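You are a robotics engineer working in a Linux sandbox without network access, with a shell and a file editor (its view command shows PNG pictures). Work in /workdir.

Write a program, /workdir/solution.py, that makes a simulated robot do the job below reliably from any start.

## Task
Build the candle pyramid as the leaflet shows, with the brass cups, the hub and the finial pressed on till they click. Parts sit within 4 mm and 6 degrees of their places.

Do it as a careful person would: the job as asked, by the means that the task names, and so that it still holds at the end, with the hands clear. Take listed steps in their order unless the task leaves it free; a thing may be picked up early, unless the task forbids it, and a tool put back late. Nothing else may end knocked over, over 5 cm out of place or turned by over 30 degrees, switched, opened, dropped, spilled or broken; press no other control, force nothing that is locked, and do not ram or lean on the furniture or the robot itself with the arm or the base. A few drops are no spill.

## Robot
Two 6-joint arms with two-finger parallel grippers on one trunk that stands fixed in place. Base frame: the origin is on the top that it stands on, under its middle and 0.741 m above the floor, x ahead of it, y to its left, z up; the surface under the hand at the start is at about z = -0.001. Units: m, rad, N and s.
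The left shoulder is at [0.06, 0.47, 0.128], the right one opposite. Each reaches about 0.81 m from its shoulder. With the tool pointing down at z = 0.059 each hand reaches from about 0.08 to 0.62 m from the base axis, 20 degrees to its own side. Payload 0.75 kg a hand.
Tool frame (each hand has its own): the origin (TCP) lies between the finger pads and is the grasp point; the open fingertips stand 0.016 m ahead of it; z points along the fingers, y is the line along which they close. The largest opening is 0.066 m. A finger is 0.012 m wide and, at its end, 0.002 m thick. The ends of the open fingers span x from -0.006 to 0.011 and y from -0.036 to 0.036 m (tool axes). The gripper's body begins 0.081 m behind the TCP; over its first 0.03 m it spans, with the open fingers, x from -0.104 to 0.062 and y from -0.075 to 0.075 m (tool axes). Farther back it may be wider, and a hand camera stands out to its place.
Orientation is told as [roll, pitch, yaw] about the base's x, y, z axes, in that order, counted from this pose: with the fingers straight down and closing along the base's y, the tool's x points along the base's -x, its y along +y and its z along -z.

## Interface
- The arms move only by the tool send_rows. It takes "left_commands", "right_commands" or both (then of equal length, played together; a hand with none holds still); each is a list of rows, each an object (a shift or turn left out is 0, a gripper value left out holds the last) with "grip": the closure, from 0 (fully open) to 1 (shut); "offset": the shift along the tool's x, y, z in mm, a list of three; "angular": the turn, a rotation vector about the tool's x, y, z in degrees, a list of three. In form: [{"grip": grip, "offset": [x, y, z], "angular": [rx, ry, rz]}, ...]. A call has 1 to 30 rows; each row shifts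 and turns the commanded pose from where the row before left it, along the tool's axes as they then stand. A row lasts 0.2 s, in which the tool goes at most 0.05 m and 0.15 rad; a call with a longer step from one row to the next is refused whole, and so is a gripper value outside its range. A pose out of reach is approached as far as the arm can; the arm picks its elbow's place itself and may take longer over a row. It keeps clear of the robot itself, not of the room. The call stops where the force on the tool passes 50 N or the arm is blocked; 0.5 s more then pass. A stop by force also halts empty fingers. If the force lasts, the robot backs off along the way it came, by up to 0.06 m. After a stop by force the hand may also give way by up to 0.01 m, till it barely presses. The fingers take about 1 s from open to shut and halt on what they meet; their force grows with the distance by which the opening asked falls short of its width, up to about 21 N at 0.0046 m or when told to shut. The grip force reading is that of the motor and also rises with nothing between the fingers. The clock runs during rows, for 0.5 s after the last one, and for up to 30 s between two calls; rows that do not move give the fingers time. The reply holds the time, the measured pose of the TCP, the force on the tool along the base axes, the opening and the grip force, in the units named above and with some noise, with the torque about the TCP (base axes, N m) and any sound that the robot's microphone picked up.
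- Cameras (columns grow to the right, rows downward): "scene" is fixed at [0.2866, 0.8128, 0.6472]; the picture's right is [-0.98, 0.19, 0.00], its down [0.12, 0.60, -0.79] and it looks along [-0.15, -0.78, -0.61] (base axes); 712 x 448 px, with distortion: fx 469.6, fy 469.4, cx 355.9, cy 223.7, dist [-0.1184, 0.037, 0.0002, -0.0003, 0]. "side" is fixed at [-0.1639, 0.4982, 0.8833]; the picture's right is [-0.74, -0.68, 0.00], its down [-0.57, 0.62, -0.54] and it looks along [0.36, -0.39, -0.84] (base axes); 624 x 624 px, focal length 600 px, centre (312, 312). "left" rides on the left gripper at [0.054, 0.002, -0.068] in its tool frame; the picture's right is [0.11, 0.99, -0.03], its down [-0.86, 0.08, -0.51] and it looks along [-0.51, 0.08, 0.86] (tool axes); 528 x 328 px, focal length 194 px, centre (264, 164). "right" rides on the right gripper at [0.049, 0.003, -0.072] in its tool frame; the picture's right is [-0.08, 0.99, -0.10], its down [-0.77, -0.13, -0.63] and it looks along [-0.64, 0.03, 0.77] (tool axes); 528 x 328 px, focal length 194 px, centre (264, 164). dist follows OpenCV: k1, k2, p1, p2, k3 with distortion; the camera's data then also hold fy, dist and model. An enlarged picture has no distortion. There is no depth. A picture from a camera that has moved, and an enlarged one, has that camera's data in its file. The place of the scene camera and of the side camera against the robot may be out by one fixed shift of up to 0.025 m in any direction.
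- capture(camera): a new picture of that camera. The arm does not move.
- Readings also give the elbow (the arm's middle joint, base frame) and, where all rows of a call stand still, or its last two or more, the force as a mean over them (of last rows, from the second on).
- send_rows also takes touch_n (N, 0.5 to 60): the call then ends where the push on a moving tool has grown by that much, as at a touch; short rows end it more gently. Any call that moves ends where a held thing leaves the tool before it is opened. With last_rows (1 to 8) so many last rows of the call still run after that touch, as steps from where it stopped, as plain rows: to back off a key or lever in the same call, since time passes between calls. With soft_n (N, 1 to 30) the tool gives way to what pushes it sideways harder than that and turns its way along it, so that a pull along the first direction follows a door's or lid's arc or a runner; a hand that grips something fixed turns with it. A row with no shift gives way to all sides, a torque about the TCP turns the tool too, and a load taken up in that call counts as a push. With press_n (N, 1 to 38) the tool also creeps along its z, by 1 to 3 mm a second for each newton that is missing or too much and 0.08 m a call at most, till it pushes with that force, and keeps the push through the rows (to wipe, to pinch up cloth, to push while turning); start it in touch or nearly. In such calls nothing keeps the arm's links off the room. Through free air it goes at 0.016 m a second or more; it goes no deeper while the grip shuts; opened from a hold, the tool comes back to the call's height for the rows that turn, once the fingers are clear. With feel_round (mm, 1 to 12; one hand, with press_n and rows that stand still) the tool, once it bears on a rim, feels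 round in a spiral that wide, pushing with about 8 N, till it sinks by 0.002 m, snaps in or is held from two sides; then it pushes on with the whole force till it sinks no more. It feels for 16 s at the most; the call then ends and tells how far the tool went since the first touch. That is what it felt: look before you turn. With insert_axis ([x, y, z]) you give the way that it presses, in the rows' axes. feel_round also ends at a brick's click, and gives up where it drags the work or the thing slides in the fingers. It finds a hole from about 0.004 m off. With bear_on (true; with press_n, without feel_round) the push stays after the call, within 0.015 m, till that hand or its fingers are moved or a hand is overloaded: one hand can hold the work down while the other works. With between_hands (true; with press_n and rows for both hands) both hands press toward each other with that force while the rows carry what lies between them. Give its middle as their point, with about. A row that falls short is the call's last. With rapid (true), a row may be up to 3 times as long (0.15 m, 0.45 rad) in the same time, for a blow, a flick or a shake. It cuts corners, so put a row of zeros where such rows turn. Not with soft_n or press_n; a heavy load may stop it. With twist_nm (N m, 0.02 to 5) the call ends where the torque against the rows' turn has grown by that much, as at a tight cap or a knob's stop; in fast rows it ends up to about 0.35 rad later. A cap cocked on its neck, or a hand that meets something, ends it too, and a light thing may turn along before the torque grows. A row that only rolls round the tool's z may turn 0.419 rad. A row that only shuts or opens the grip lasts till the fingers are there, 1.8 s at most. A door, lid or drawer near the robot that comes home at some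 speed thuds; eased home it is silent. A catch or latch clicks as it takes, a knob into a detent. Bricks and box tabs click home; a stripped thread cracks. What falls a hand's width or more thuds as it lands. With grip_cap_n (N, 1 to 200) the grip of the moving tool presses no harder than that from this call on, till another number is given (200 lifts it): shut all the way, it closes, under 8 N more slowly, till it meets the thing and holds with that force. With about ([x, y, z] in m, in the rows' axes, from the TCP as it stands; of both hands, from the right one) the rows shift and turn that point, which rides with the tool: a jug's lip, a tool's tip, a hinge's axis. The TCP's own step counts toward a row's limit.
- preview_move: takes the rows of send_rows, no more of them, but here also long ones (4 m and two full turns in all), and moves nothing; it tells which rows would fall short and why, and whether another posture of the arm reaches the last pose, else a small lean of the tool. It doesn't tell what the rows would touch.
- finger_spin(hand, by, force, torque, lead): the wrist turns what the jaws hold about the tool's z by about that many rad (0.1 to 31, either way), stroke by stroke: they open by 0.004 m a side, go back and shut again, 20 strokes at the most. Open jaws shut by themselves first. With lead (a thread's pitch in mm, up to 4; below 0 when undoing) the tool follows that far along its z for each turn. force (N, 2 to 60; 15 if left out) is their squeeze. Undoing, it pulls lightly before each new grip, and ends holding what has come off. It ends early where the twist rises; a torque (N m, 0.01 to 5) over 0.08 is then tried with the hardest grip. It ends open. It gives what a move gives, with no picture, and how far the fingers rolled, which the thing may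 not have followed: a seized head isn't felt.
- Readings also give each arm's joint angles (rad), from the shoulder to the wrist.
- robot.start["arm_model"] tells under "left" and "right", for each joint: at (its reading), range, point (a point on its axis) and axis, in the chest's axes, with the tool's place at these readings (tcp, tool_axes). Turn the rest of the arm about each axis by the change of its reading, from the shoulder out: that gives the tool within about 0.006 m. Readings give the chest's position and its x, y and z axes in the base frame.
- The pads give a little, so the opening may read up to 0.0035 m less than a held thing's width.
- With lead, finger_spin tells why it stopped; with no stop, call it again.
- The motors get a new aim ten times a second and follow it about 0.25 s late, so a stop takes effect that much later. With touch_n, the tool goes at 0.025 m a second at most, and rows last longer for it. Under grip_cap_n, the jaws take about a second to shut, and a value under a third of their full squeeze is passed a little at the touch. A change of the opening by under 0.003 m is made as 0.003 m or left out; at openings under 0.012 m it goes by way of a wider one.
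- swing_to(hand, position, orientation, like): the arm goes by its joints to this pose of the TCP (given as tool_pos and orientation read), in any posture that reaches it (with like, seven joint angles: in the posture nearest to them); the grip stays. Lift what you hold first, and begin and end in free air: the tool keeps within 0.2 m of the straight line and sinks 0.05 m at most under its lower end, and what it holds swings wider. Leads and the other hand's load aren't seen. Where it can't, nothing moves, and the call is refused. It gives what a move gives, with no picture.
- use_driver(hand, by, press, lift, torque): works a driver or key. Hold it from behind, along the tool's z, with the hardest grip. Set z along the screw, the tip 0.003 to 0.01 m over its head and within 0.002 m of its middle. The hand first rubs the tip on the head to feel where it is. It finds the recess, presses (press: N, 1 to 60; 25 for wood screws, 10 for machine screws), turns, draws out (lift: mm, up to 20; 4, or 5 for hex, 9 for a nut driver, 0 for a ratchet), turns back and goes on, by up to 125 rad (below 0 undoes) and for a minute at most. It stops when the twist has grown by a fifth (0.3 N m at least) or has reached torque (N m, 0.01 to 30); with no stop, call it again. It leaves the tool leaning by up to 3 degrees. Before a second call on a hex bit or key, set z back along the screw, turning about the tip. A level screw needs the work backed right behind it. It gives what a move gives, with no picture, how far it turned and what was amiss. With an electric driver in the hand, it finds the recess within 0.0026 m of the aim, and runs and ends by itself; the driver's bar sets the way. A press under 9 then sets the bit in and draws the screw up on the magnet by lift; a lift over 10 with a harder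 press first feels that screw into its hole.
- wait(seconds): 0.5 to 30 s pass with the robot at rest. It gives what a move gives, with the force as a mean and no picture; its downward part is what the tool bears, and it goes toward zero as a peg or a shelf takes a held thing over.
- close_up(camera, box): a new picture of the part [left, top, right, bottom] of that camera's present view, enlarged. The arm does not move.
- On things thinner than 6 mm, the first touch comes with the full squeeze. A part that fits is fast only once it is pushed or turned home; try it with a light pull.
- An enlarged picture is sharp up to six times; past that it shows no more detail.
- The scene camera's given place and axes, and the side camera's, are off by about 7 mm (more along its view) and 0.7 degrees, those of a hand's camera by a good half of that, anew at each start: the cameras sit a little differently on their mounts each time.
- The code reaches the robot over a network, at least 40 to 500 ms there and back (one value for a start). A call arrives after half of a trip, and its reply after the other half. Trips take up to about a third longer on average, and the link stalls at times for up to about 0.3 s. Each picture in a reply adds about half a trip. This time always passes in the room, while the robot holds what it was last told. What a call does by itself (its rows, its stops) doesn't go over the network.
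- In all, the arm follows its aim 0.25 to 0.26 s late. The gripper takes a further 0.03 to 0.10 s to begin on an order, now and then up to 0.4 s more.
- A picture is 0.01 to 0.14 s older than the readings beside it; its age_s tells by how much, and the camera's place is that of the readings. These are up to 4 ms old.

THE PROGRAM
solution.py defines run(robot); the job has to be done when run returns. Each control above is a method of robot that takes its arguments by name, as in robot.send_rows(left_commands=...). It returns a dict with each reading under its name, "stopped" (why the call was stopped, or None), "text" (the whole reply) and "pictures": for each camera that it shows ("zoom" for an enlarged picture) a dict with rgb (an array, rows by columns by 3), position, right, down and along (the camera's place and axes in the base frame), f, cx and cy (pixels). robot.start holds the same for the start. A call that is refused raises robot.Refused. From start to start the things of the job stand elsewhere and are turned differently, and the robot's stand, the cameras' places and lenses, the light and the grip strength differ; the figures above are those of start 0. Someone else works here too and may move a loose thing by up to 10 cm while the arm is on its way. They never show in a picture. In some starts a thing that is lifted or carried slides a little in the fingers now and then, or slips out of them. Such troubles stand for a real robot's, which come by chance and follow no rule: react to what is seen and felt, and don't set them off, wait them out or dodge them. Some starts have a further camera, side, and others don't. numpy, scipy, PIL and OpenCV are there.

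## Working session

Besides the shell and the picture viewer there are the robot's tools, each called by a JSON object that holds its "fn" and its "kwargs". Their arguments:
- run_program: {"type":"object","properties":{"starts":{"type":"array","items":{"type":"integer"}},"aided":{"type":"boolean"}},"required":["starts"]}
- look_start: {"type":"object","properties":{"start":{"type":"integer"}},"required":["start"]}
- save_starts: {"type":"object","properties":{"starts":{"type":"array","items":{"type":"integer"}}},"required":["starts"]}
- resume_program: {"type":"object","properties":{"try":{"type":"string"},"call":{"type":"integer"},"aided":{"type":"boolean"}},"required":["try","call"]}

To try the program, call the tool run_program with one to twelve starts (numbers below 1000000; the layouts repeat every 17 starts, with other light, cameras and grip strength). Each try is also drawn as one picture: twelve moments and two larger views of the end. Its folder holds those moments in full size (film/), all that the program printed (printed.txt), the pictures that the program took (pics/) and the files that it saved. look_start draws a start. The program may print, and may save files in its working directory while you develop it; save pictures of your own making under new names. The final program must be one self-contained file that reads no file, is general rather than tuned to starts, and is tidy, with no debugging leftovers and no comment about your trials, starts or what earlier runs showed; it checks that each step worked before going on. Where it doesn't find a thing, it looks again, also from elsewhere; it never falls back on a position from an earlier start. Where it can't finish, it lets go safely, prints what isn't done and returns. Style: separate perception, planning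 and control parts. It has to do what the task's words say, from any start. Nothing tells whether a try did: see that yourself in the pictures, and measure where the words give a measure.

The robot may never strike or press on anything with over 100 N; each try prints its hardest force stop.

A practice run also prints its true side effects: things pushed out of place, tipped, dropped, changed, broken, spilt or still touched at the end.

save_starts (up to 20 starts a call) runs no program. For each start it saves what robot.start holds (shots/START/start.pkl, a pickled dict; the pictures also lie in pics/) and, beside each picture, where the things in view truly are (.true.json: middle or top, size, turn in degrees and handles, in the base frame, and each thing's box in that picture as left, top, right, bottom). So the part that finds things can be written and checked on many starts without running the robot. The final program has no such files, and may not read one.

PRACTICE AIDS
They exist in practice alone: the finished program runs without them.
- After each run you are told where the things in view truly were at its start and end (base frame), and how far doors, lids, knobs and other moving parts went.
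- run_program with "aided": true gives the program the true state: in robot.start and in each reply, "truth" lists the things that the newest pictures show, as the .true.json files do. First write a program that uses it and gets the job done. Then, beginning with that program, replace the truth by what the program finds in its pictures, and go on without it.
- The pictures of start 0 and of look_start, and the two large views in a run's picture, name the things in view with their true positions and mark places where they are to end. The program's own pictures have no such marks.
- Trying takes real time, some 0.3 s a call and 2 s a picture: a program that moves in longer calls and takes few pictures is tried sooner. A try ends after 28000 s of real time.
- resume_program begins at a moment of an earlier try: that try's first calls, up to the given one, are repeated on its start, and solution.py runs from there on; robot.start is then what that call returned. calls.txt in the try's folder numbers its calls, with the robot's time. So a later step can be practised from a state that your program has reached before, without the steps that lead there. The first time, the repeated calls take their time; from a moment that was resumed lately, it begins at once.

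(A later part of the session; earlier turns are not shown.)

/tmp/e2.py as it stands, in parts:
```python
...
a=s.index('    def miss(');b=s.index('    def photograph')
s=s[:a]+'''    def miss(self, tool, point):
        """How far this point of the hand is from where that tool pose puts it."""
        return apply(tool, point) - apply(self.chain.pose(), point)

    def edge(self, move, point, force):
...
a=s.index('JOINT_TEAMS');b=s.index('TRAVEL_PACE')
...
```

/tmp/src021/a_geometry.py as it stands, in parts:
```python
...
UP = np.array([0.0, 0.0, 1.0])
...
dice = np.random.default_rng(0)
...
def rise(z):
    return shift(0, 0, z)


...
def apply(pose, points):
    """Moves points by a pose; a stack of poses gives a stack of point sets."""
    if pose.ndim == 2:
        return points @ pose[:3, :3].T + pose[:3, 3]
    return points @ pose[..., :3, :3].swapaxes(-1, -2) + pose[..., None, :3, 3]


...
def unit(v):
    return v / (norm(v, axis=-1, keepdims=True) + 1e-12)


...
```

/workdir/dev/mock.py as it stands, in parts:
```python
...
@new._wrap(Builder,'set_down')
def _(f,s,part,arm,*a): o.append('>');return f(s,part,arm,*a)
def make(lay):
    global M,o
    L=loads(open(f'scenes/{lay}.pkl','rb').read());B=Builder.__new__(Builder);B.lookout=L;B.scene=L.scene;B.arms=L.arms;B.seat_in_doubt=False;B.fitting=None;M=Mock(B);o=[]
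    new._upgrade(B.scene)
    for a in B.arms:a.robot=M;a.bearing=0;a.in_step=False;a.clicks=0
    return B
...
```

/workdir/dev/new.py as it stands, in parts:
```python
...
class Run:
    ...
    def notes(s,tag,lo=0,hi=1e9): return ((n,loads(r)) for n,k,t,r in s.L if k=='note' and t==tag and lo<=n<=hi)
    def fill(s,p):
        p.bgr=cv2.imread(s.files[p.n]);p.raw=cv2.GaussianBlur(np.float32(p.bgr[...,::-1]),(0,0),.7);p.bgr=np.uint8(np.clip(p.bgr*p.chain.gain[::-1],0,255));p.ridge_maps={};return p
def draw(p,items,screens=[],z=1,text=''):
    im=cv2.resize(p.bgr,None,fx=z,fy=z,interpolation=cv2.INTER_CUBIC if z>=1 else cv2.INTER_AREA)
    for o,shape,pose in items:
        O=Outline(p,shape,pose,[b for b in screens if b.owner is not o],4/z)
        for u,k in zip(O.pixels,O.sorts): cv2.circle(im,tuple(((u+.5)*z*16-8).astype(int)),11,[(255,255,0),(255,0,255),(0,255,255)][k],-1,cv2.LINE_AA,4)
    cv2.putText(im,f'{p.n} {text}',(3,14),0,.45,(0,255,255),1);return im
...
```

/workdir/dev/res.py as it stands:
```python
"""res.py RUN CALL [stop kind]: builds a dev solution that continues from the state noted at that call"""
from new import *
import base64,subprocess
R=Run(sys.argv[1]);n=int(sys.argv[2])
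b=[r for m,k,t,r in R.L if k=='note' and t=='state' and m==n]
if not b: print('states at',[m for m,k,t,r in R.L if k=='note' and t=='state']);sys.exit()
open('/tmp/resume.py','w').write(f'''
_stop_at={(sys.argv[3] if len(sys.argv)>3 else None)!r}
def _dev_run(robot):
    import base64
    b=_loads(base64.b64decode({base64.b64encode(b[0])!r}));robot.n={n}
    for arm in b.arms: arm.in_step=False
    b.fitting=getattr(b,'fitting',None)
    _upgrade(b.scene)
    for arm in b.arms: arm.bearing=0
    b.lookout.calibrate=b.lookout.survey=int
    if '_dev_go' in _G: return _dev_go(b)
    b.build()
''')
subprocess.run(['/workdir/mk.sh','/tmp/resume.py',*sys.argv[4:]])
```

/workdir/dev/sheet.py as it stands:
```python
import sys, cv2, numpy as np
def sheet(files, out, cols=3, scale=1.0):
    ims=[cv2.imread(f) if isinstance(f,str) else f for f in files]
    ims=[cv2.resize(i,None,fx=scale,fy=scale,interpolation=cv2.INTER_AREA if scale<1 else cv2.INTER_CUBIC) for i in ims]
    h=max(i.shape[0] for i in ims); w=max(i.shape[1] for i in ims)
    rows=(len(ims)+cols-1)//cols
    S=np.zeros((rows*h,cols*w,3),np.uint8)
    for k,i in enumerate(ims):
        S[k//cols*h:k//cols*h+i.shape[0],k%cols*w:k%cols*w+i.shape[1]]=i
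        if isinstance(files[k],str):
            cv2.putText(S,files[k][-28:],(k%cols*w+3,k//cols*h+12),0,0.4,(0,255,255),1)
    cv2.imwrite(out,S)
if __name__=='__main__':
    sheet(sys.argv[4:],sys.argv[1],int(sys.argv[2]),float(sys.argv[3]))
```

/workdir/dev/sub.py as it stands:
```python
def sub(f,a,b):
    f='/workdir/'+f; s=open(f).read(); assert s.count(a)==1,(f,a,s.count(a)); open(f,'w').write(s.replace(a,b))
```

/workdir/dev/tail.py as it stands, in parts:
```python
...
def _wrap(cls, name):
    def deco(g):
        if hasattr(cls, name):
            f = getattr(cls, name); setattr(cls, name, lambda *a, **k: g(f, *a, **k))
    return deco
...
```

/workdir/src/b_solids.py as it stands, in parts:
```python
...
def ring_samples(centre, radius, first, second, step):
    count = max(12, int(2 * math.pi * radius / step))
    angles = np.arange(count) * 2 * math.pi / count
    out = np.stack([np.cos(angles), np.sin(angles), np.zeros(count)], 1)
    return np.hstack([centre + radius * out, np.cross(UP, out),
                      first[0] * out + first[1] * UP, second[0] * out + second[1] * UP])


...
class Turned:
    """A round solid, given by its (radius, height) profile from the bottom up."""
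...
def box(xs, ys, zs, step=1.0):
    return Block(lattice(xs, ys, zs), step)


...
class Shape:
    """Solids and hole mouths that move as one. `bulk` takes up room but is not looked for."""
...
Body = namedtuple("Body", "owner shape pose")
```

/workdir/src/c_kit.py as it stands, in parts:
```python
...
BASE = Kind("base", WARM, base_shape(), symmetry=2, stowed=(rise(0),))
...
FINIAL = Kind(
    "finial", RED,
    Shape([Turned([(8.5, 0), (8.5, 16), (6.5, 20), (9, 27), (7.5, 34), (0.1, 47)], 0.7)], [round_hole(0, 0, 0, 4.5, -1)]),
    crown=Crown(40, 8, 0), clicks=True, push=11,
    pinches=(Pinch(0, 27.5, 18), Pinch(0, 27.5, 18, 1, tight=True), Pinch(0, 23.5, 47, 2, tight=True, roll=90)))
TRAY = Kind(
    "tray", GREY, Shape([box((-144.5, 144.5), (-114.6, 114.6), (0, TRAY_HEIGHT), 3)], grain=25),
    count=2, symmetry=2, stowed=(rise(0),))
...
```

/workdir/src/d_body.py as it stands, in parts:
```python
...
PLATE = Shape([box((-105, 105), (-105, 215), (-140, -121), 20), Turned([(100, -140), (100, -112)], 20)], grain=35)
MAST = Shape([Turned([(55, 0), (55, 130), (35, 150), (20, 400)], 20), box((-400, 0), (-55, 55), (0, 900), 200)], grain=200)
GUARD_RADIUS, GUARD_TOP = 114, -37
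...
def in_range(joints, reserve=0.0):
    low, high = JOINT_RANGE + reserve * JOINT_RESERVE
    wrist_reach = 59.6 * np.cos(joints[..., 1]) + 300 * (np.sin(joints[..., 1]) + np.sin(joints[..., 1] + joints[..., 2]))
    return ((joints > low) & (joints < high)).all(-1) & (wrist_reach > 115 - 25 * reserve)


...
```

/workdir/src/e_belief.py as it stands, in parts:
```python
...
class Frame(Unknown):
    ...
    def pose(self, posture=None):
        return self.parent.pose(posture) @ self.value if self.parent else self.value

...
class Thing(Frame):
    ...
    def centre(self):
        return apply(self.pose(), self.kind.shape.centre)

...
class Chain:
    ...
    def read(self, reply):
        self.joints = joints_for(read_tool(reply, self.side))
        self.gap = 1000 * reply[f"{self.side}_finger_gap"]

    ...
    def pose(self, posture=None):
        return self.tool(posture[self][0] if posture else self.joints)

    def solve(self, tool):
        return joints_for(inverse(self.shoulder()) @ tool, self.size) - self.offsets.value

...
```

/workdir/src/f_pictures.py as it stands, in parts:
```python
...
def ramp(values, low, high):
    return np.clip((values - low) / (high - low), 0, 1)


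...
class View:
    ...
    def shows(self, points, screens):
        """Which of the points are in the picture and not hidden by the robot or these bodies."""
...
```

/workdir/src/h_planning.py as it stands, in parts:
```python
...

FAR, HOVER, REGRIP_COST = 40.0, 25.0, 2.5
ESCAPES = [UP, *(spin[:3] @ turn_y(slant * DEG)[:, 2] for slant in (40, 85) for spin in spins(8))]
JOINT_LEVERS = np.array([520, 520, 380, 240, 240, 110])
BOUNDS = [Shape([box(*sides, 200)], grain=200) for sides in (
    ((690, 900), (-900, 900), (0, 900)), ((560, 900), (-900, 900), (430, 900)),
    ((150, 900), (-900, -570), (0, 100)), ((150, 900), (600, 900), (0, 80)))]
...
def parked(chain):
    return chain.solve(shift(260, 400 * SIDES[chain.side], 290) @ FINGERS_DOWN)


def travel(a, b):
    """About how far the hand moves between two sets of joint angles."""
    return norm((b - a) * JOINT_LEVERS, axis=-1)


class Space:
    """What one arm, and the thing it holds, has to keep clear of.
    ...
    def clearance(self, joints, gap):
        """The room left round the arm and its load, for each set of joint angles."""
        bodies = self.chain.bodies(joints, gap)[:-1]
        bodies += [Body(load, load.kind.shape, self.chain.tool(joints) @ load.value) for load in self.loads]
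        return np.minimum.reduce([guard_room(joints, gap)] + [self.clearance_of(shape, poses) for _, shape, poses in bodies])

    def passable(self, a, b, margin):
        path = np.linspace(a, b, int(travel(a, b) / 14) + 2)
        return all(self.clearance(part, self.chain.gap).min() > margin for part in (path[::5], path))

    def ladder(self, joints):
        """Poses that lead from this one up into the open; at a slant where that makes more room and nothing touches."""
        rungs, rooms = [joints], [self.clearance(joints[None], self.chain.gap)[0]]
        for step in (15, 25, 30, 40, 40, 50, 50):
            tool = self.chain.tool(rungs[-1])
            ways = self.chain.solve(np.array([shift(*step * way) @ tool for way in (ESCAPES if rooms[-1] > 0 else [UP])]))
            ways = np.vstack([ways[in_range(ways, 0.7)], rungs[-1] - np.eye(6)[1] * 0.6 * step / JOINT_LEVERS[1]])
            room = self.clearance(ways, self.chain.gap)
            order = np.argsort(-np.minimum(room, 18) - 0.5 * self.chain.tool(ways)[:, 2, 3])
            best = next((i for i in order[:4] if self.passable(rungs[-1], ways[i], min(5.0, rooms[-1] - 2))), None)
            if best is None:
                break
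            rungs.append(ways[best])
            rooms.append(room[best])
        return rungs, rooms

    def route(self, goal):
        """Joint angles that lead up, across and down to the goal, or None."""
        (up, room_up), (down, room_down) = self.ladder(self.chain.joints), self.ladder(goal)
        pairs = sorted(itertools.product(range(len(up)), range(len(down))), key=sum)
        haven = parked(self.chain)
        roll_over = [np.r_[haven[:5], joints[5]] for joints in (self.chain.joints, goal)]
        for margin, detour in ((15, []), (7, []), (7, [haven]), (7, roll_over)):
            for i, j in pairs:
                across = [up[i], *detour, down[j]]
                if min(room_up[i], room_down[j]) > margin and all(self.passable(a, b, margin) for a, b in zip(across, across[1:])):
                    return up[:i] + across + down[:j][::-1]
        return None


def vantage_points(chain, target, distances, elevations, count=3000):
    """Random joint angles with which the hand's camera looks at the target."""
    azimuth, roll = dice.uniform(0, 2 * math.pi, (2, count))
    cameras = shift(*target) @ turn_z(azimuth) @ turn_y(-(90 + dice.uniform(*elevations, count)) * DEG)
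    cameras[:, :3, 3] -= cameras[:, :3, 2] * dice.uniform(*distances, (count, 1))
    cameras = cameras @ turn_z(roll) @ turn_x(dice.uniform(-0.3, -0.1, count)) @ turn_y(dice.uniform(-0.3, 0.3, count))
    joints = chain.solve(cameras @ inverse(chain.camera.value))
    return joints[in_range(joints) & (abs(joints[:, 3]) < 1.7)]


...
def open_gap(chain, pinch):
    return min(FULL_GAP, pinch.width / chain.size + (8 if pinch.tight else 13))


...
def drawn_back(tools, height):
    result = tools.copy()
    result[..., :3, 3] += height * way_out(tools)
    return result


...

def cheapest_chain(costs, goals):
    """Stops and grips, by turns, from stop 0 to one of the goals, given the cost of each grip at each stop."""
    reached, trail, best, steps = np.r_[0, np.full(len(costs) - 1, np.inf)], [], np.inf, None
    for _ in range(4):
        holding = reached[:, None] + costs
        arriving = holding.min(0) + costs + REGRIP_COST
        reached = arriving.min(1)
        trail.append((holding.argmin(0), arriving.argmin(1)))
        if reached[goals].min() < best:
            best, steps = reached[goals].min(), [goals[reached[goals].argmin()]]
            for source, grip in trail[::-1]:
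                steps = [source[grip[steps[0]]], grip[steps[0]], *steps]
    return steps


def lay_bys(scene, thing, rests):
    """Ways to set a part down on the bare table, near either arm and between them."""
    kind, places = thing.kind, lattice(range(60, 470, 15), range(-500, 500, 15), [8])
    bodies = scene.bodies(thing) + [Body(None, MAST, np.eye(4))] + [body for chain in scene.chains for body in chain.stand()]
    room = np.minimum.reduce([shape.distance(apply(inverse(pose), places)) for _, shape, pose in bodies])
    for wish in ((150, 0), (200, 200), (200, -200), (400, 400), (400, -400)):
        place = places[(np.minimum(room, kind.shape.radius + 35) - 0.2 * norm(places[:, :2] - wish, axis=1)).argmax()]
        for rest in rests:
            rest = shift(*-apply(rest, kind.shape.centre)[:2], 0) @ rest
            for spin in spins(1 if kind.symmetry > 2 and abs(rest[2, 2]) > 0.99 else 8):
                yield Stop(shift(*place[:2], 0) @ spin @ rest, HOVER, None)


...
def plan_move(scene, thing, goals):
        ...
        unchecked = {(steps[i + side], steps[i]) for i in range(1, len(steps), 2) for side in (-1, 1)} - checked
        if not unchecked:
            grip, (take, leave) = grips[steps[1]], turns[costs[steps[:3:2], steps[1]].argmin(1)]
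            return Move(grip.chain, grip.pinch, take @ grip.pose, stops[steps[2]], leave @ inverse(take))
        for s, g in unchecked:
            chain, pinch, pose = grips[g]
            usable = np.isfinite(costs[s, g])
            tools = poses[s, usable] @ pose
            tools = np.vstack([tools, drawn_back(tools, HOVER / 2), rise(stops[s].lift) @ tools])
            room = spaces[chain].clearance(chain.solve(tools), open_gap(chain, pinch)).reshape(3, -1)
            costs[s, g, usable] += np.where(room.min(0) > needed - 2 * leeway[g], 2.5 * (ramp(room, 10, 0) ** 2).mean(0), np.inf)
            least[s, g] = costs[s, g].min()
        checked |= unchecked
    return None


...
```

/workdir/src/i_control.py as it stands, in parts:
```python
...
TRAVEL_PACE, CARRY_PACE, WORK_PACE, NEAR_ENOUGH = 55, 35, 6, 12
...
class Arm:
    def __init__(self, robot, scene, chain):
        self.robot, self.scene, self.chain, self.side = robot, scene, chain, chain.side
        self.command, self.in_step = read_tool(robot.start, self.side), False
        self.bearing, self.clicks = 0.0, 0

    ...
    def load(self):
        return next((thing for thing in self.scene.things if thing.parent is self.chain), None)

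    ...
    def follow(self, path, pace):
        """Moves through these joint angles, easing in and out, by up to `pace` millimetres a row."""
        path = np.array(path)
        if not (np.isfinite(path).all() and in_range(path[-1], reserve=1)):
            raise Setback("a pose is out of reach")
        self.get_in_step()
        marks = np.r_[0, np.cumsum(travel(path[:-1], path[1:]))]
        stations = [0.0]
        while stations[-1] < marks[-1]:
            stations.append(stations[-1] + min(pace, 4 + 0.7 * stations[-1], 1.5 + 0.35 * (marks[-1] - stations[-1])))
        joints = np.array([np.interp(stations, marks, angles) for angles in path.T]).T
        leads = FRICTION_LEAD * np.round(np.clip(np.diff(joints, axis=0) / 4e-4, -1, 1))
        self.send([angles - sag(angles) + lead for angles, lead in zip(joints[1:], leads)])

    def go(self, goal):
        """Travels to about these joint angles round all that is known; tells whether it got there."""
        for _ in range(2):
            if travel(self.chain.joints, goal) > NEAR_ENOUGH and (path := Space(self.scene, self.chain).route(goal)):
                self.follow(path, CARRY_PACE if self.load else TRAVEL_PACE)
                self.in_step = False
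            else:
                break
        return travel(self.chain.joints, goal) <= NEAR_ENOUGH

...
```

```bash
cd /workdir/dev && python - <<'E'
from sub import sub
f='src/h_planning.py'
s=open('/workdir/'+f).read()
def between(a,b): return s[s.index(a):s.index(b)]
sub(f,between('    def route(','def vantage_points'),'''    def grow(self, paths, target):
        """Extends the nearest of the paths as far toward the target as it can go."""
        path = min(paths, key=lambda path: travel(path[-1], target))
        line = np.linspace(path[-1], target, int(travel(path[-1], target) / 14) + 3)[1:]
        free = np.logical_and.accumulate(in_range(line, 0.7) & (self.clearance(line, self.chain.gap) > LEAST_MARGIN))
        if free[1]:
            path = [*path, line[free][-1 if free[-1] else -2]]
            paths.append(path)
        return path

    def detour(self, up, down):
        """Grows paths at random from two ladders till they meet."""
        forth, back = ([rungs[:i + 1] for i in range(len(rungs))] for rungs in (up, down))
        marks = np.array([up[0], down[0], parked(self.chain)])
        for first, second in [(forth, back), (back, forth)] * 100:
            lead = self.grow(first, dice.uniform(marks.min(0) - 0.5, marks.max(0) + 0.5))
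            reply = self.grow(second, lead[-1])
            if travel(lead[-1], reply[-1]) < 1:
                return (lead + reply[-2::-1])[::1 if first is forth else -1]
        return None

    def route(self, goal):
        """Joint angles that lead up, across and down to the goal, or None."""
        (up, room_up), (down, room_down) = self.ladder(self.chain.joints), self.ladder(goal)
        for margin in (15, LEAST_MARGIN):
            for i, j in sorted(itertools.product(range(len(up)), range(len(down))), key=sum):
                if min(room_up[i], room_down[j]) > margin and self.passable(up[i], down[j], margin):
                    return up[:i + 1] + down[j::-1]
        return self.detour(up, down) if min(max(room_up), max(room_down)) > 0 else None


''')
sub(f,"FAR, HOVER, REGRIP_COST = 40.0, 25.0, 2.5","FAR, HOVER, LEAST_MARGIN, REGRIP_COST = 40.0, 25.0, 7.0, 2.5")
f='src/i_control.py'
sub(f,'''        """Moves through these joint angles, easing in and out, by up to `pace` millimetres a row."""''',
'''        """Moves through these joint angles by up to `pace` millimetres a row, slowly at the ends and corners."""''')
sub(f,'''        stations = [0.0]
        while stations[-1] < marks[-1]:
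            stations.append(stations[-1] + min(pace, 4 + 0.7 * stations[-1], 1.5 + 0.35 * (marks[-1] - stations[-1])))
''','''        headings = unit(np.diff(path, axis=0) * JOINT_LEVERS)
        corners, stations = marks[1:-1][(headings[:-1] * headings[1:]).sum(1) < 0.8], [0.0]
        while (done := stations[-1]) < marks[-1]:
            stations.append(done + min(pace, 4 + 0.7 * done, 1.5 + 0.35 * (marks[-1] - done), *(12 + 0.5 * abs(corners - done))))
''')
sub('dev/mock.py',"def make(lay):",'''@new._wrap(Space,'detour')
def _(f,s,*a): t=time.time();r=f(s,*a);o.append('~%s(%.0fs)'%(len(r) if r else 'X',time.time()-t));return r
def make(lay):''')
E
timeout 570 python mock.py 0 1 2 3 4 5 6 7 8 > /tmp/w.txt & timeout 570 python mock.py 21 23 25 26 27 28 30 31 32 33 > /tmp/v.txt; wait; cat /tmp/w.txt /tmp/v.txt | sed 's/\[[lr][0-9]*\] \?//g; s/ sim [0-9]* s//'
```

```text
0 calls 1183 cpu 31 turL pilL pilL > beaL cupL cupL cupL cupL canL canL canL canL hubR vanR ~8(0s) vanR > vanL vanR > vanL > vanL > finL 
1 calls 1153 cpu 28 turL pilL pilL ~17(0s) beaR ~14(0s) cupL ~15(0s) cupL ~11(0s) cupL cupL > canR canL ~18(1s) canL canL hubR vanR vanR vanR vanR > ~12(0s) vanL > vanL finR 
raise Setback(f"the {arm.side} arm finds no free way")
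new.Setback: the right arm finds no free way

2 calls 1135 cpu 78 turL ~19(0s) pilL pilL beaR cupL cupL ~11(0s) cupL cupL canL canL canL canL hubR vanR vanR vanR ~13(0s) vanR > vanL > ~X(5s) !the_right_arm_finds_no_ > ~X(4s) !the_right_arm_finds_no_ > > ~X(6s) !the_right_arm_finds_no_ > ~X(4s) !the_right_arm_finds_no_ > ~X(4s) !the_right_arm_finds_no_ > > > ~X(4s) !the_right_arm_finds_no_ > ~X(4s) !the_right_arm_finds_no_ > ~X(5s) !the_right_arm_finds_no_ > > ~X(4s) !the_right_arm_finds_no_ > ~X(4s)
3 calls 1008 cpu 23 turL pilL pilL beaR ~8(0s) ~16(0s) cupL ~20(0s) cupL cupL cupL canL canL canL canL hubR vanR vanR vanR vanR vanR vanR finR 
4 calls 1121 cpu 25 turL pilL ~10(0s) ~14(0s) pilL beaL ~18(0s) ~22(0s) cupL cupL cupL cupL canL canL canL canL hubR vanR vanR > vanL > vanL > vanL > vanL finR 
5 calls 1117 cpu 29 turL pilL pilL > beaR ~13(0s) cupL cupL ~14(0s) cupL cupL canL canL canL canL hubR vanR vanR vanR > vanL > vanL > vanL finR 
6 calls 1224 cpu 27 turL pilL pilL beaR cupL cupL cupL cupL canL canL canL canL hubR vanR vanR > vanL > vanL > vanL > vanL finR 
7 calls 1031 cpu 26 turL pilL pilL beaR ~9(0s) > cupR cupL cupL cupL canL canL canL canL hubR vanR vanR vanR vanR vanR vanR finR 
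8 calls 1097 cpu 30 turL pilL pilL beaR cupR cupL cupL > cupL > canR canL canL canL hubR vanR vanR vanR vanR vanR vanR > finR 
21 calls 1091 cpu 26 turL pilL pilL beaL cupL cupL cupL cupL canL canL canL canL hubR vanR vanR ~16(0s) vanR > ~11(0s) vanL > ~10(0s) vanL > vanL ~13(0s) finR 
23 calls 1149 cpu 26 turL pilL pilL beaR cupL cupL cupL cupL canL canL ~14(0s) canL canL hubR vanR vanR vanR > vanL > vanL > vanL finR 
25 calls 1120 cpu 26 turL pilL pilL beaR cupR cupL cupL > cupL > canR canL canL canL hubR vanR vanR vanR vanR vanR vanR > finR 
26 calls 1097 cpu 27 turL pilL pilL ~13(1s) ~18(0s) beaR cupL cupL cupL cupL canL canL canL canL hubR vanR vanR vanR > vanL > vanL > vanL finR 
27 calls 1122 cpu 24 turL pilL pilL beaR cupR cupL cupL cupL canR canL canL ~16(0s) canL hubR vanR vanR vanR > vanL > vanL > vanL finR 
28 calls 1057 cpu 30 turL pilL pilL beaR ~10(0s) cupL cupL > cupL cupL canL canL canL canL hubR ~20(0s) vanR vanR vanR vanR vanR > vanL > finR 
30 calls 1021 cpu 24 turL pilL pilL beaR cupL cupL ~14(0s) cupL cupL canL canL canL canL > > hubR ~13(0s) vanR vanR vanR vanR vanR vanR finR 
31 calls 1030 cpu 25 turL pilL pilL beaR ~7(0s) cupL ~17(0s) cupL ~7(0s) cupL cupL canL canL canL canL hubR vanR vanR vanR vanR vanR vanR finR 
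32 calls 1121 cpu 24 turL pilL ~17(0s) pilL > beaL cupR cupL cupL cupL canL canL canL canL hubR vanR vanR vanR > vanL > vanL > vanL finR ~8(0s) ~7(0s) 
33 calls 1021 cpu 26 turL ~16(0s) pilL pilL beaR ~14(0s) cupL cupL ~14(0s) cupL cupL canL canL canL canL hubR vanR vanR vanR vanR vanR vanR > finR 
```

```bash
cd /workdir/dev && timeout 570 python noway.py 0 1 2; python - <<'E'
from mock import *
B=make('2');print([(t.kind.name,*t.centre()[:2].round().tolist()) for t in B.scene.things if t.kind in(BASE,TRAY,FINIAL)],B.scene.chains[0].size)
E
```

```text
0
1
2
 from ['<lambda>', '_', 'set_down', 'go', '<genexpr>'] 1
   [ 0.36 -0.01  2.32  1.03  0.89  1.19] [ 288. -221.   76.] [ 288. -221.  326.] [14. 40. 40. 40. 40. 40. 40. 40.] (14, 'vane rack', 4) (107, 'vane', 4)
     to park 40.0 0 (107, 'vane', 4)
   [1.44 0.75 1.17 0.32 0.62 1.87] [ 85. 169.  50.] [ 85. 204.  74.] [15. 16. 12. 12. 13.] (25, 'table', 4) (24, 'mast', 3)
     to park -17.0 3 (5, 'hub', 2)
[('base', 273.0, 27.0), ('tray', 306.0, 279.0), ('tray', 274.0, -237.0), ('finial', 116.0, -100.0)] 0.9350209298531535
```

```bash
cd /workdir/dev && python - <<'E'
from sub import sub
f='src/h_planning.py'
sub(f,'''            tools = np.vstack([tools, drawn_back(tools, HOVER / 2), rise(stops[s].lift) @ tools])
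            room = spaces[chain].clearance(chain.solve(tools), open_gap(chain, pinch)).reshape(3, -1)
            costs[s, g, usable] += np.where(room.min(0) > needed - 2 * leeway[g], 2.5 * (ramp(room, 10, 0) ** 2).mean(0), np.inf)
''','''            costs[s, g, usable] += crampedness(spaces[chain], tools, stops[s].lift, open_gap(chain, pinch), needed - 2 * leeway[g])
''')
sub(f,'''def cheapest_chain(''','''def crampedness(space, tools, lift, gap, needed):
    """A cost for the lack of room at these tool poses and on the way up; infinite with less room than needed."""
    near = space.chain.solve(np.array([tools, drawn_back(tools, HOVER / 2), rise(lift) @ tools]))
    raised = [near[-1] + height * RAISE_SHOULDER for height in (60, 130)]
    room = space.clearance(np.vstack([*near, *raised]), gap).reshape(5, -1)
    return np.where(room[:3].min(0) > needed, (0.8, 0.8, 0.8, 1.2, 1.2) @ ramp(room, 10, 0) ** 2, np.inf)


def cheapest_chain(''')
sub(f,"rungs[-1] - np.eye(6)[1] * 0.6 * step / JOINT_LEVERS[1]])","rungs[-1] + 0.6 * step * RAISE_SHOULDER])")
sub(f,"JOINT_LEVERS = np.array([520, 520, 380, 240, 240, 110])\n","JOINT_LEVERS = np.array([520, 520, 380, 240, 240, 110])\nRAISE_SHOULDER = -np.eye(6)[1] / JOINT_LEVERS[1]\n")
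sub(f,'''    for wish in ((150, 0), (200, 200), (200, -200), (400, 400), (400, -400)):
''','''    for wish in dice.normal(((150, 0), (200, 200), (200, -200), (400, 400), (400, -400)), 20 * thing.setbacks):
''')
sub(f,'''                return (lead + reply[-2::-1])[::1 if first is forth else -1]
        return None
''','''                return self.straightened((lead + reply[-2::-1])[::1 if first is forth else -1])
        return None

    def straightened(self, path):
        for i in range(len(path)):
            farthest = next((j for j in range(len(path) - 1, i + 1, -1) if self.passable(path[i], path[j], 12)), i + 1)
            del path[i + 1:farthest]
        return path
''')
E
timeout 570 python mock.py 0 1 2 3 4 5 6 7 8 2 > /tmp/w.txt & timeout 570 python mock.py 21 23 25 26 27 28 30 31 32 33 > /tmp/v.txt; wait; cat /tmp/w.txt /tmp/v.txt | sed 's/\[[lr][0-9]*\] \?//g; s/ sim [0-9]* s//; s/(0s)//g'
```

```text
0 calls 1222 cpu 32 turL pilL pilL > beaL cupL cupL cupL cupL canL canL canL canL hubR vanR vanR > vanL vanR > vanL > vanL > finR 
1 calls 1154 cpu 29 turL pilL pilL beaR ~4 cupL ~6 cupL cupL cupL canL canL canL canL hubR vanR vanR vanR vanR > vanL > vanL finR 
 raise Setback(f"the {arm.side} arm finds no free way")
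new.Setback: the left arm finds no free way

2 calls 980 cpu 252 turL pilL pilL beaR cupL cupL ~6 ~4 cupL cupL canL canL canL canL hubR vanR vanR vanR vanR > vanL > ~X(5s) ~X(4s) ~X(5s) ~X(5s) ~X(4s) !the_left_arm_finds_no_f ~X(3s) ~X(4s) ~X(5s) ~X(4s) ~X(4s) !the_left_arm_finds_no_f ~X(4s) ~X(4s) ~X(3s) ~X(5s) ~X(4s) !the_left_arm_finds_no_f ~X(4s) ~X(4s) ~X(4s) ~X(4s) ~X(4s) !the_left_arm_finds_no_f ~X(5s) ~X(6s) ~X(4s) ~X(4s) ~X(4s) !the_left_arm_finds_no_f ~X(4s) ~X(4s) ~X(4s) ~X(5s) ~X(4s) !the_left_arm_finds_no_f ~X(4s) ~X(4s) ~X(4s) ~X(4s) ~X(4s) !the_left_arm_finds_no_f ~X(4s) ~X(4s) ~X(4s) ~X(4s) ~X(4s) !the_left_arm_finds_no_f ~X(5s) ~X(4s) ~X(5s) ~X(4s) ~X(4s) !the_left_arm_finds_no_f ~X(4s) ~X(4s) ~X(4s) ~X(4s) ~X(4s)
3 calls 1022 cpu 27 turL pilL pilL beaR ~4 ~5 cupL cupL cupL cupL canL canL canL canL hubR vanR vanR vanR vanR vanR vanR finR 
4 calls 1088 cpu 22 turL pilL pilL beaL cupL cupL cupL cupL canL canL canL canL hubR vanR vanR > vanL > vanL > vanL > vanL finR 
5 calls 1136 cpu 30 turL pilL pilL ~6 > beaR cupL ~3 cupL ~5 cupL cupL canL canL canL canL hubR vanR vanR vanR > vanL > vanL > vanL finR 
6 calls 1138 cpu 24 turL pilL pilL beaR cupL cupL cupL cupL canL canL canL canL hubR vanR vanR > vanL ~5 > vanL > vanL > vanL finR 
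7 calls 1076 cpu 28 turL pilL pilL beaR ~3 ~5 ~3 > cupR cupL cupL cupL canL canL canL canL hubR vanR vanR vanR vanR vanR vanR finR 
8 calls 1115 cpu 26 turL pilL pilL beaR ~6 cupR cupL cupL > cupL > canR canL canL canL hubR vanR vanR vanR ~5 vanR vanR vanR > finR 
21 calls 1071 cpu 26 turL pilL pilL beaL ~5 cupL cupL cupL cupL canL canL canL canL hubR ~3 vanR vanR vanR > ~3 vanL > ~4 vanL > vanL finR 
23 calls 1133 cpu 26 turL pilL pilL beaR cupL cupL cupL cupL canL canL canL canL hubR vanR vanR vanR > vanL > ~4 vanL > vanL finR 
25 calls 1136 cpu 34 turL pilL pilL beaR ~3 cupR cupL cupL > cupL > canR canL canL canL hubR vanR ~4 vanR vanR vanR vanR vanR > finR 
26 calls 1123 cpu 29 turL pilL ~3 ~3 pilL beaR ~3 cupL cupL cupL cupL canL canL canL canL hubR vanR vanR vanR > vanL > vanL > vanL finR 
27 calls 1101 cpu 23 turL pilL pilL beaR cupR cupL cupL cupL canR canL canL canL hubR vanR vanR vanR > vanL > vanL > vanL finR 
28 calls 1081 cpu 34 turL pilL pilL beaR ~7 cupL cupL > cupL cupL canL canL canL canL hubR vanR vanR vanR vanR vanR > vanL > finR 
30 calls 1067 cpu 35 turL pilL pilL beaR cupL cupL ~7 cupL cupL canL canL ~4(1s) ~3 canL canL > > hubR ~6 vanR vanR vanR vanR vanR vanR finR 
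31 calls 994 cpu 28 turL pilL pilL beaR ~5 cupL cupL ~4 cupL cupL canL canL canL canL hubR vanR vanR vanR vanR vanR vanR finR 
32 calls 1113 cpu 29 turL pilL ~3(1s) ~13(1s) ~4 pilL > beaL cupR cupL cupL cupL canL canL canL canL hubR vanR vanR vanR ~10 > vanL > vanL > vanL finR ~4 
33 calls 1061 cpu 32 turL pilL pilL beaR ~4 cupL cupL cupL cupL canL canL ~9 canL canL hubR vanR ~6 vanR vanR ~4 vanR vanR vanR > finR 
```

```bash
cd /workdir/dev && python - <<'E'
from new import *
ims=[]
for name in ('021_start33','021_start28','021_start17'):
    R=Run(name)
    for n,(L,P) in R.notes('overview',0,200):
        pts=apply(rise(0),np.array([(0,0,z) for z in (0,40,80,120,160)],float))
        for p in P:
            k=p.shows(pts,[]).sum()
            if k>=3: R.fill(p);ims.append((k,draw(p,[Body(None,Shape([Turned(MAST.solids[0].profile[1:-1],4)]),np.eye(4))],[],1,str(p.pose()[:3,3].round()))))
print(len(ims));ims.sort(key=lambda x:-x[0])
im=cv2.imread('../runs/021_start17/film/00_0s.png');print(im.shape)
sheet([x[1] for x in ims[:3]],'/workdir/view/t6.png',3,1) if ims else 0
import pickle
S=pickle.load(open('../shots/0/start.pkl','rb'));o=[]
for cam in('scene','side'):
    d=S['pictures'][cam];im=cv2.resize(np.ascontiguousarray(d['rgb'][...,::-1]),None,fx=2,fy=2,interpolation=cv2.INTER_CUBIC);Rm=np.array([d['right'],d['down'],d['along']])
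    P=np.vstack([ring_samples(z*UP,r,(0,0),(0,0),8)[:,:3] for r,z in MAST.solids[0].profile[1:-1]])/1000
    u=cv2.projectPoints((P-d['position'])@Rm.T,np.zeros(3),np.zeros(3),np.array([[d['f'],0,d['cx']],[0,d['f'],d['cy']],[0,0,1.]]),np.array(d.get('dist',[0]*5),float))[0][:,0]*2
    for q in u: cv2.circle(im,tuple(q.astype(int)),1,(255,255,0),-1)
    c=u[:80].mean(0).astype(int);im=cv2.copyMakeBorder(im,300,300,300,300,0);o.append(im[c[1]+100:c[1]+500,c[0]+100:c[0]+500])
cv2.imwrite('../view/t7.png',np.hstack(o))
E
```

```text
0
(400, 640, 3)
```

View /workdir/view/t7.png

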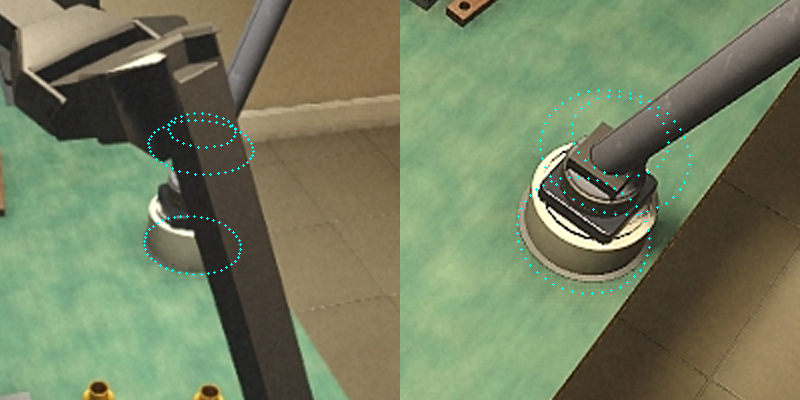

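```bash
cd /workdir/dev && python - <<'E'
from sub import sub
sub('src/d_body.py','''MAST = Shape([Turned([(55, 0), (55, 130), (35, 150), (20, 400)], 20), box((-400, 0), (-55, 55), (0, 900), 200)], grain=200)''',
'''MAST = Shape([Turned([(55, 0), (55, 55), (48, 80), (35, 95), (35, 145), (20, 400)], 20),
              box((-400, 0), (-55, 55), (0, 900), 200)], grain=200)''')
f='src/h_planning.py'
sub(f,'''    def detour(self, up, down):
        """Grows paths at random from two ladders till they meet."""
        forth, back = ([rungs[:i + 1] for i in range(len(rungs))] for rungs in (up, down))
''','''    def detour(self, up, down, trail):
        """Grows paths at random from two ladders, and from the trail by which the arm came, till they meet."""
        forth, back = ([rungs[:i + 1] for i in range(len(rungs))] for rungs in (up, down))
        retreat = up[:1]
        for joints in trail[::-1]:
            if self.passable(retreat[-1], joints, 2):
                retreat = [*retreat, joints]
                forth.append(retreat)
''')
sub(f,"def route(self, goal):","def route(self, goal, trail):")
sub(f,"self.detour(up, down) if","self.detour(up, down, trail) if")
f='src/i_control.py'
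sub(f,'''            if travel(self.chain.joints, goal) > NEAR_ENOUGH and (path := Space(self.scene, self.chain).route(goal)):
                self.follow(path, CARRY_PACE if self.load else TRAVEL_PACE)
                self.in_step = False
            else:
                break
''','''            path = travel(self.chain.joints, goal) > NEAR_ENOUGH and Space(self.scene, self.chain).route(goal, self.trail)
            if not path:
                break
            self.trail = self.trail[-20:] + path
            self.follow(path, CARRY_PACE if self.load else TRAVEL_PACE)
            self.in_step = False
''')
sub(f,"self.bearing, self.clicks = 0.0, 0","self.bearing, self.clicks, self.trail = 0.0, 0, []")
sub('dev/mock.py',"a.clicks=0","a.clicks=0;a.trail=[]")
sub('dev/res.py',"arm.bearing=0","arm.bearing=0;arm.trail=getattr(arm,'trail',[])")
sub('dev/mock.py',"o.append('>');","o.append('>%d,%d'%tuple(a[0][:2,3]) if os.environ.get('V') else '>');")
E
V=1 timeout 570 python mock.py 2 1 2 2 2 2  > /tmp/w.txt & V=1 timeout 570 python mock.py 28 2 2 33 2 1 > /tmp/v.txt; wait; cat /tmp/w.txt /tmp/v.txt | sed 's/\[[lr][0-9]*\] \?//g; s/ sim [0-9]* s//; s/(0s)//g' | cut -c1-330
```

```text
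2 calls 1089 cpu 35 turL pilL pilL beaR cupL cupL ~7 cupL cupL canL canL canL canL hubR vanR vanR vanR vanR >88,240 vanL >95,176 ~9(1s) ~5 vanL ~5 ~6 >421,-393 finR 
1 calls 1123 cpu 26 turL pilL pilL beaR cupL ~6 cupL cupL cupL canL canL canL canL hubR vanR vanR vanR vanR >14,-204 vanL >125,191 ~5 vanL finR 
2 calls 1094 cpu 35 turL pilL pilL beaR ~4 cupL cupL ~5 cupL cupL canL canL canL canL hubR vanR vanR vanR vanR >88,240 vanL >95,176 ~9(1s) ~6 vanL ~5 >405,-386 finR 
2 calls 1043 cpu 34 turL pilL pilL ~6 beaR cupL cupL ~6 cupL cupL canL canL canL canL hubR vanR vanR vanR vanR >88,240 vanL >95,176 ~9(1s) vanL ~5 >405,-386 finR 
2 calls 1090 cpu 34 turL pilL pilL beaR cupL cupL ~4 cupL cupL canL canL canL canL hubR vanR vanR vanR vanR >88,240 vanL >95,176 ~9 ~7 vanL ~5 >405,-386 finR 
2 calls 1067 cpu 32 turL pilL pilL beaR cupL cupL ~5 cupL cupL canL canL canL canL hubR vanR vanR vanR vanR >88,240 vanL >95,176 ~9 ~4 vanL ~5 >83,-200 finR 
28 calls 1077 cpu 28 turL pilL pilL beaR ~4 cupL cupL >174,204 cupL cupL canL canL canL canL hubR vanR vanR vanR vanR vanR >170,176 vanL >388,-456 finR 
2 calls 1042 cpu 30 turL pilL pilL beaR cupL cupL ~5 cupL cupL canL canL canL canL hubR vanR vanR vanR vanR >88,240 ~3 vanL >95,176 ~9(1s) vanL ~5 >421,-393 finR 
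2 calls 1179 cpu 37 turL pilL pilL beaR cupL cupL ~5 cupL cupL canL canL canL canL hubR ~4 vanR vanR vanR vanR >88,240 vanL >95,176 ~9(1s) vanL ~5 ~5 >421,-393 finR 
33 calls 1053 cpu 25 turL pilL pilL beaR cupL cupL ~5 cupL cupL canL canL ~4 canL canL hubR vanR vanR vanR vanR vanR vanR >120,-199 finR 
2 calls 1103 cpu 34 turL pilL pilL ~4 beaR cupL cupL ~5 ~6 ~3 cupL cupL canL canL canL canL hubR vanR vanR vanR vanR >88,240 vanL >95,176 ~9 vanL ~5 >405,-386 finR 
1 calls 1088 cpu 26 turL pilL pilL beaR ~5 cupL ~5 cupL cupL cupL canL canL canL canL hubR vanR vanR vanR vanR >14,-204 vanL >125,191 vanL finR 
```

```bash
cd /workdir && cat mk.sh && wc -l src/*.py && ls dev && ls runs | tail -30
```

```text
#!/bin/bash
# mk.sh final | mk.sh [extra dev files]
cd /workdir
if [ "$1" = final ]; then cat src/*.py > solution.py; else cat src/*.py dev/tail.py $(ls dev/tail2.py 2>/dev/null) "$@" > solution.py; fi
python -c "import ast;ast.parse(open('solution.py').read())"; wc -l solution.py
   150 src/a_geometry.py
   173 src/b_solids.py
   153 src/c_kit.py
    91 src/d_body.py
   195 src/e_belief.py
   221 src/f_pictures.py
   237 src/g_finding.py
   353 src/h_planning.py
   172 src/i_control.py
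   158 src/j_job.py
   317 src/k_build.py
  2220 total
an2.py
an3.py
an4.py
cal0.py
calfit.py
carm.py
col.py
colt.py
d0.py
d1.py
d2.py
d29.py
d3.py
d4.py
d5.py
d6.py
dbg.sh
ent.py
exp1.py
exp2.py
exp3.py
exp4.py
exp5.py
exp6.py
exp7.py
fit0.py
fit_005_start2.pkl
fit_006_start0.pkl
fit_006_start3.pkl
fric.py
hand.py
kin.py
leaf.py
lib.py
m2.py
mkcal.py
mock.py
new.py
noway.py
old
pf1.py
pf2.py
pf3.py
pf4.py
pfit.py
pl.py
prof.py
prof2.py
pv.py
pv2.py
pv3.py
pv4.py
pv5.py
pv6.py
rect.py
res.py
scenes
sheet.py
sub.py
sv.py
t.py
t2.py
t3.py
t4.py
t5.py
t6.py
t7.py
t8.py
t9.py
tail.py
tail2.py
why.py
013_start23
013_start24
013_start25
014_start17
014_start18
014_start19
014_start20
014_start21
014_start25
015_start22
015_start24
016_start24
017_start24
018_start24
019_start24
020_start24
021_start17
021_start21
021_start23
021_start25
021_start26
021_start27
021_start28
021_start29
021_start30
021_start31
021_start32
021_start33
022_start0
023_start0
```

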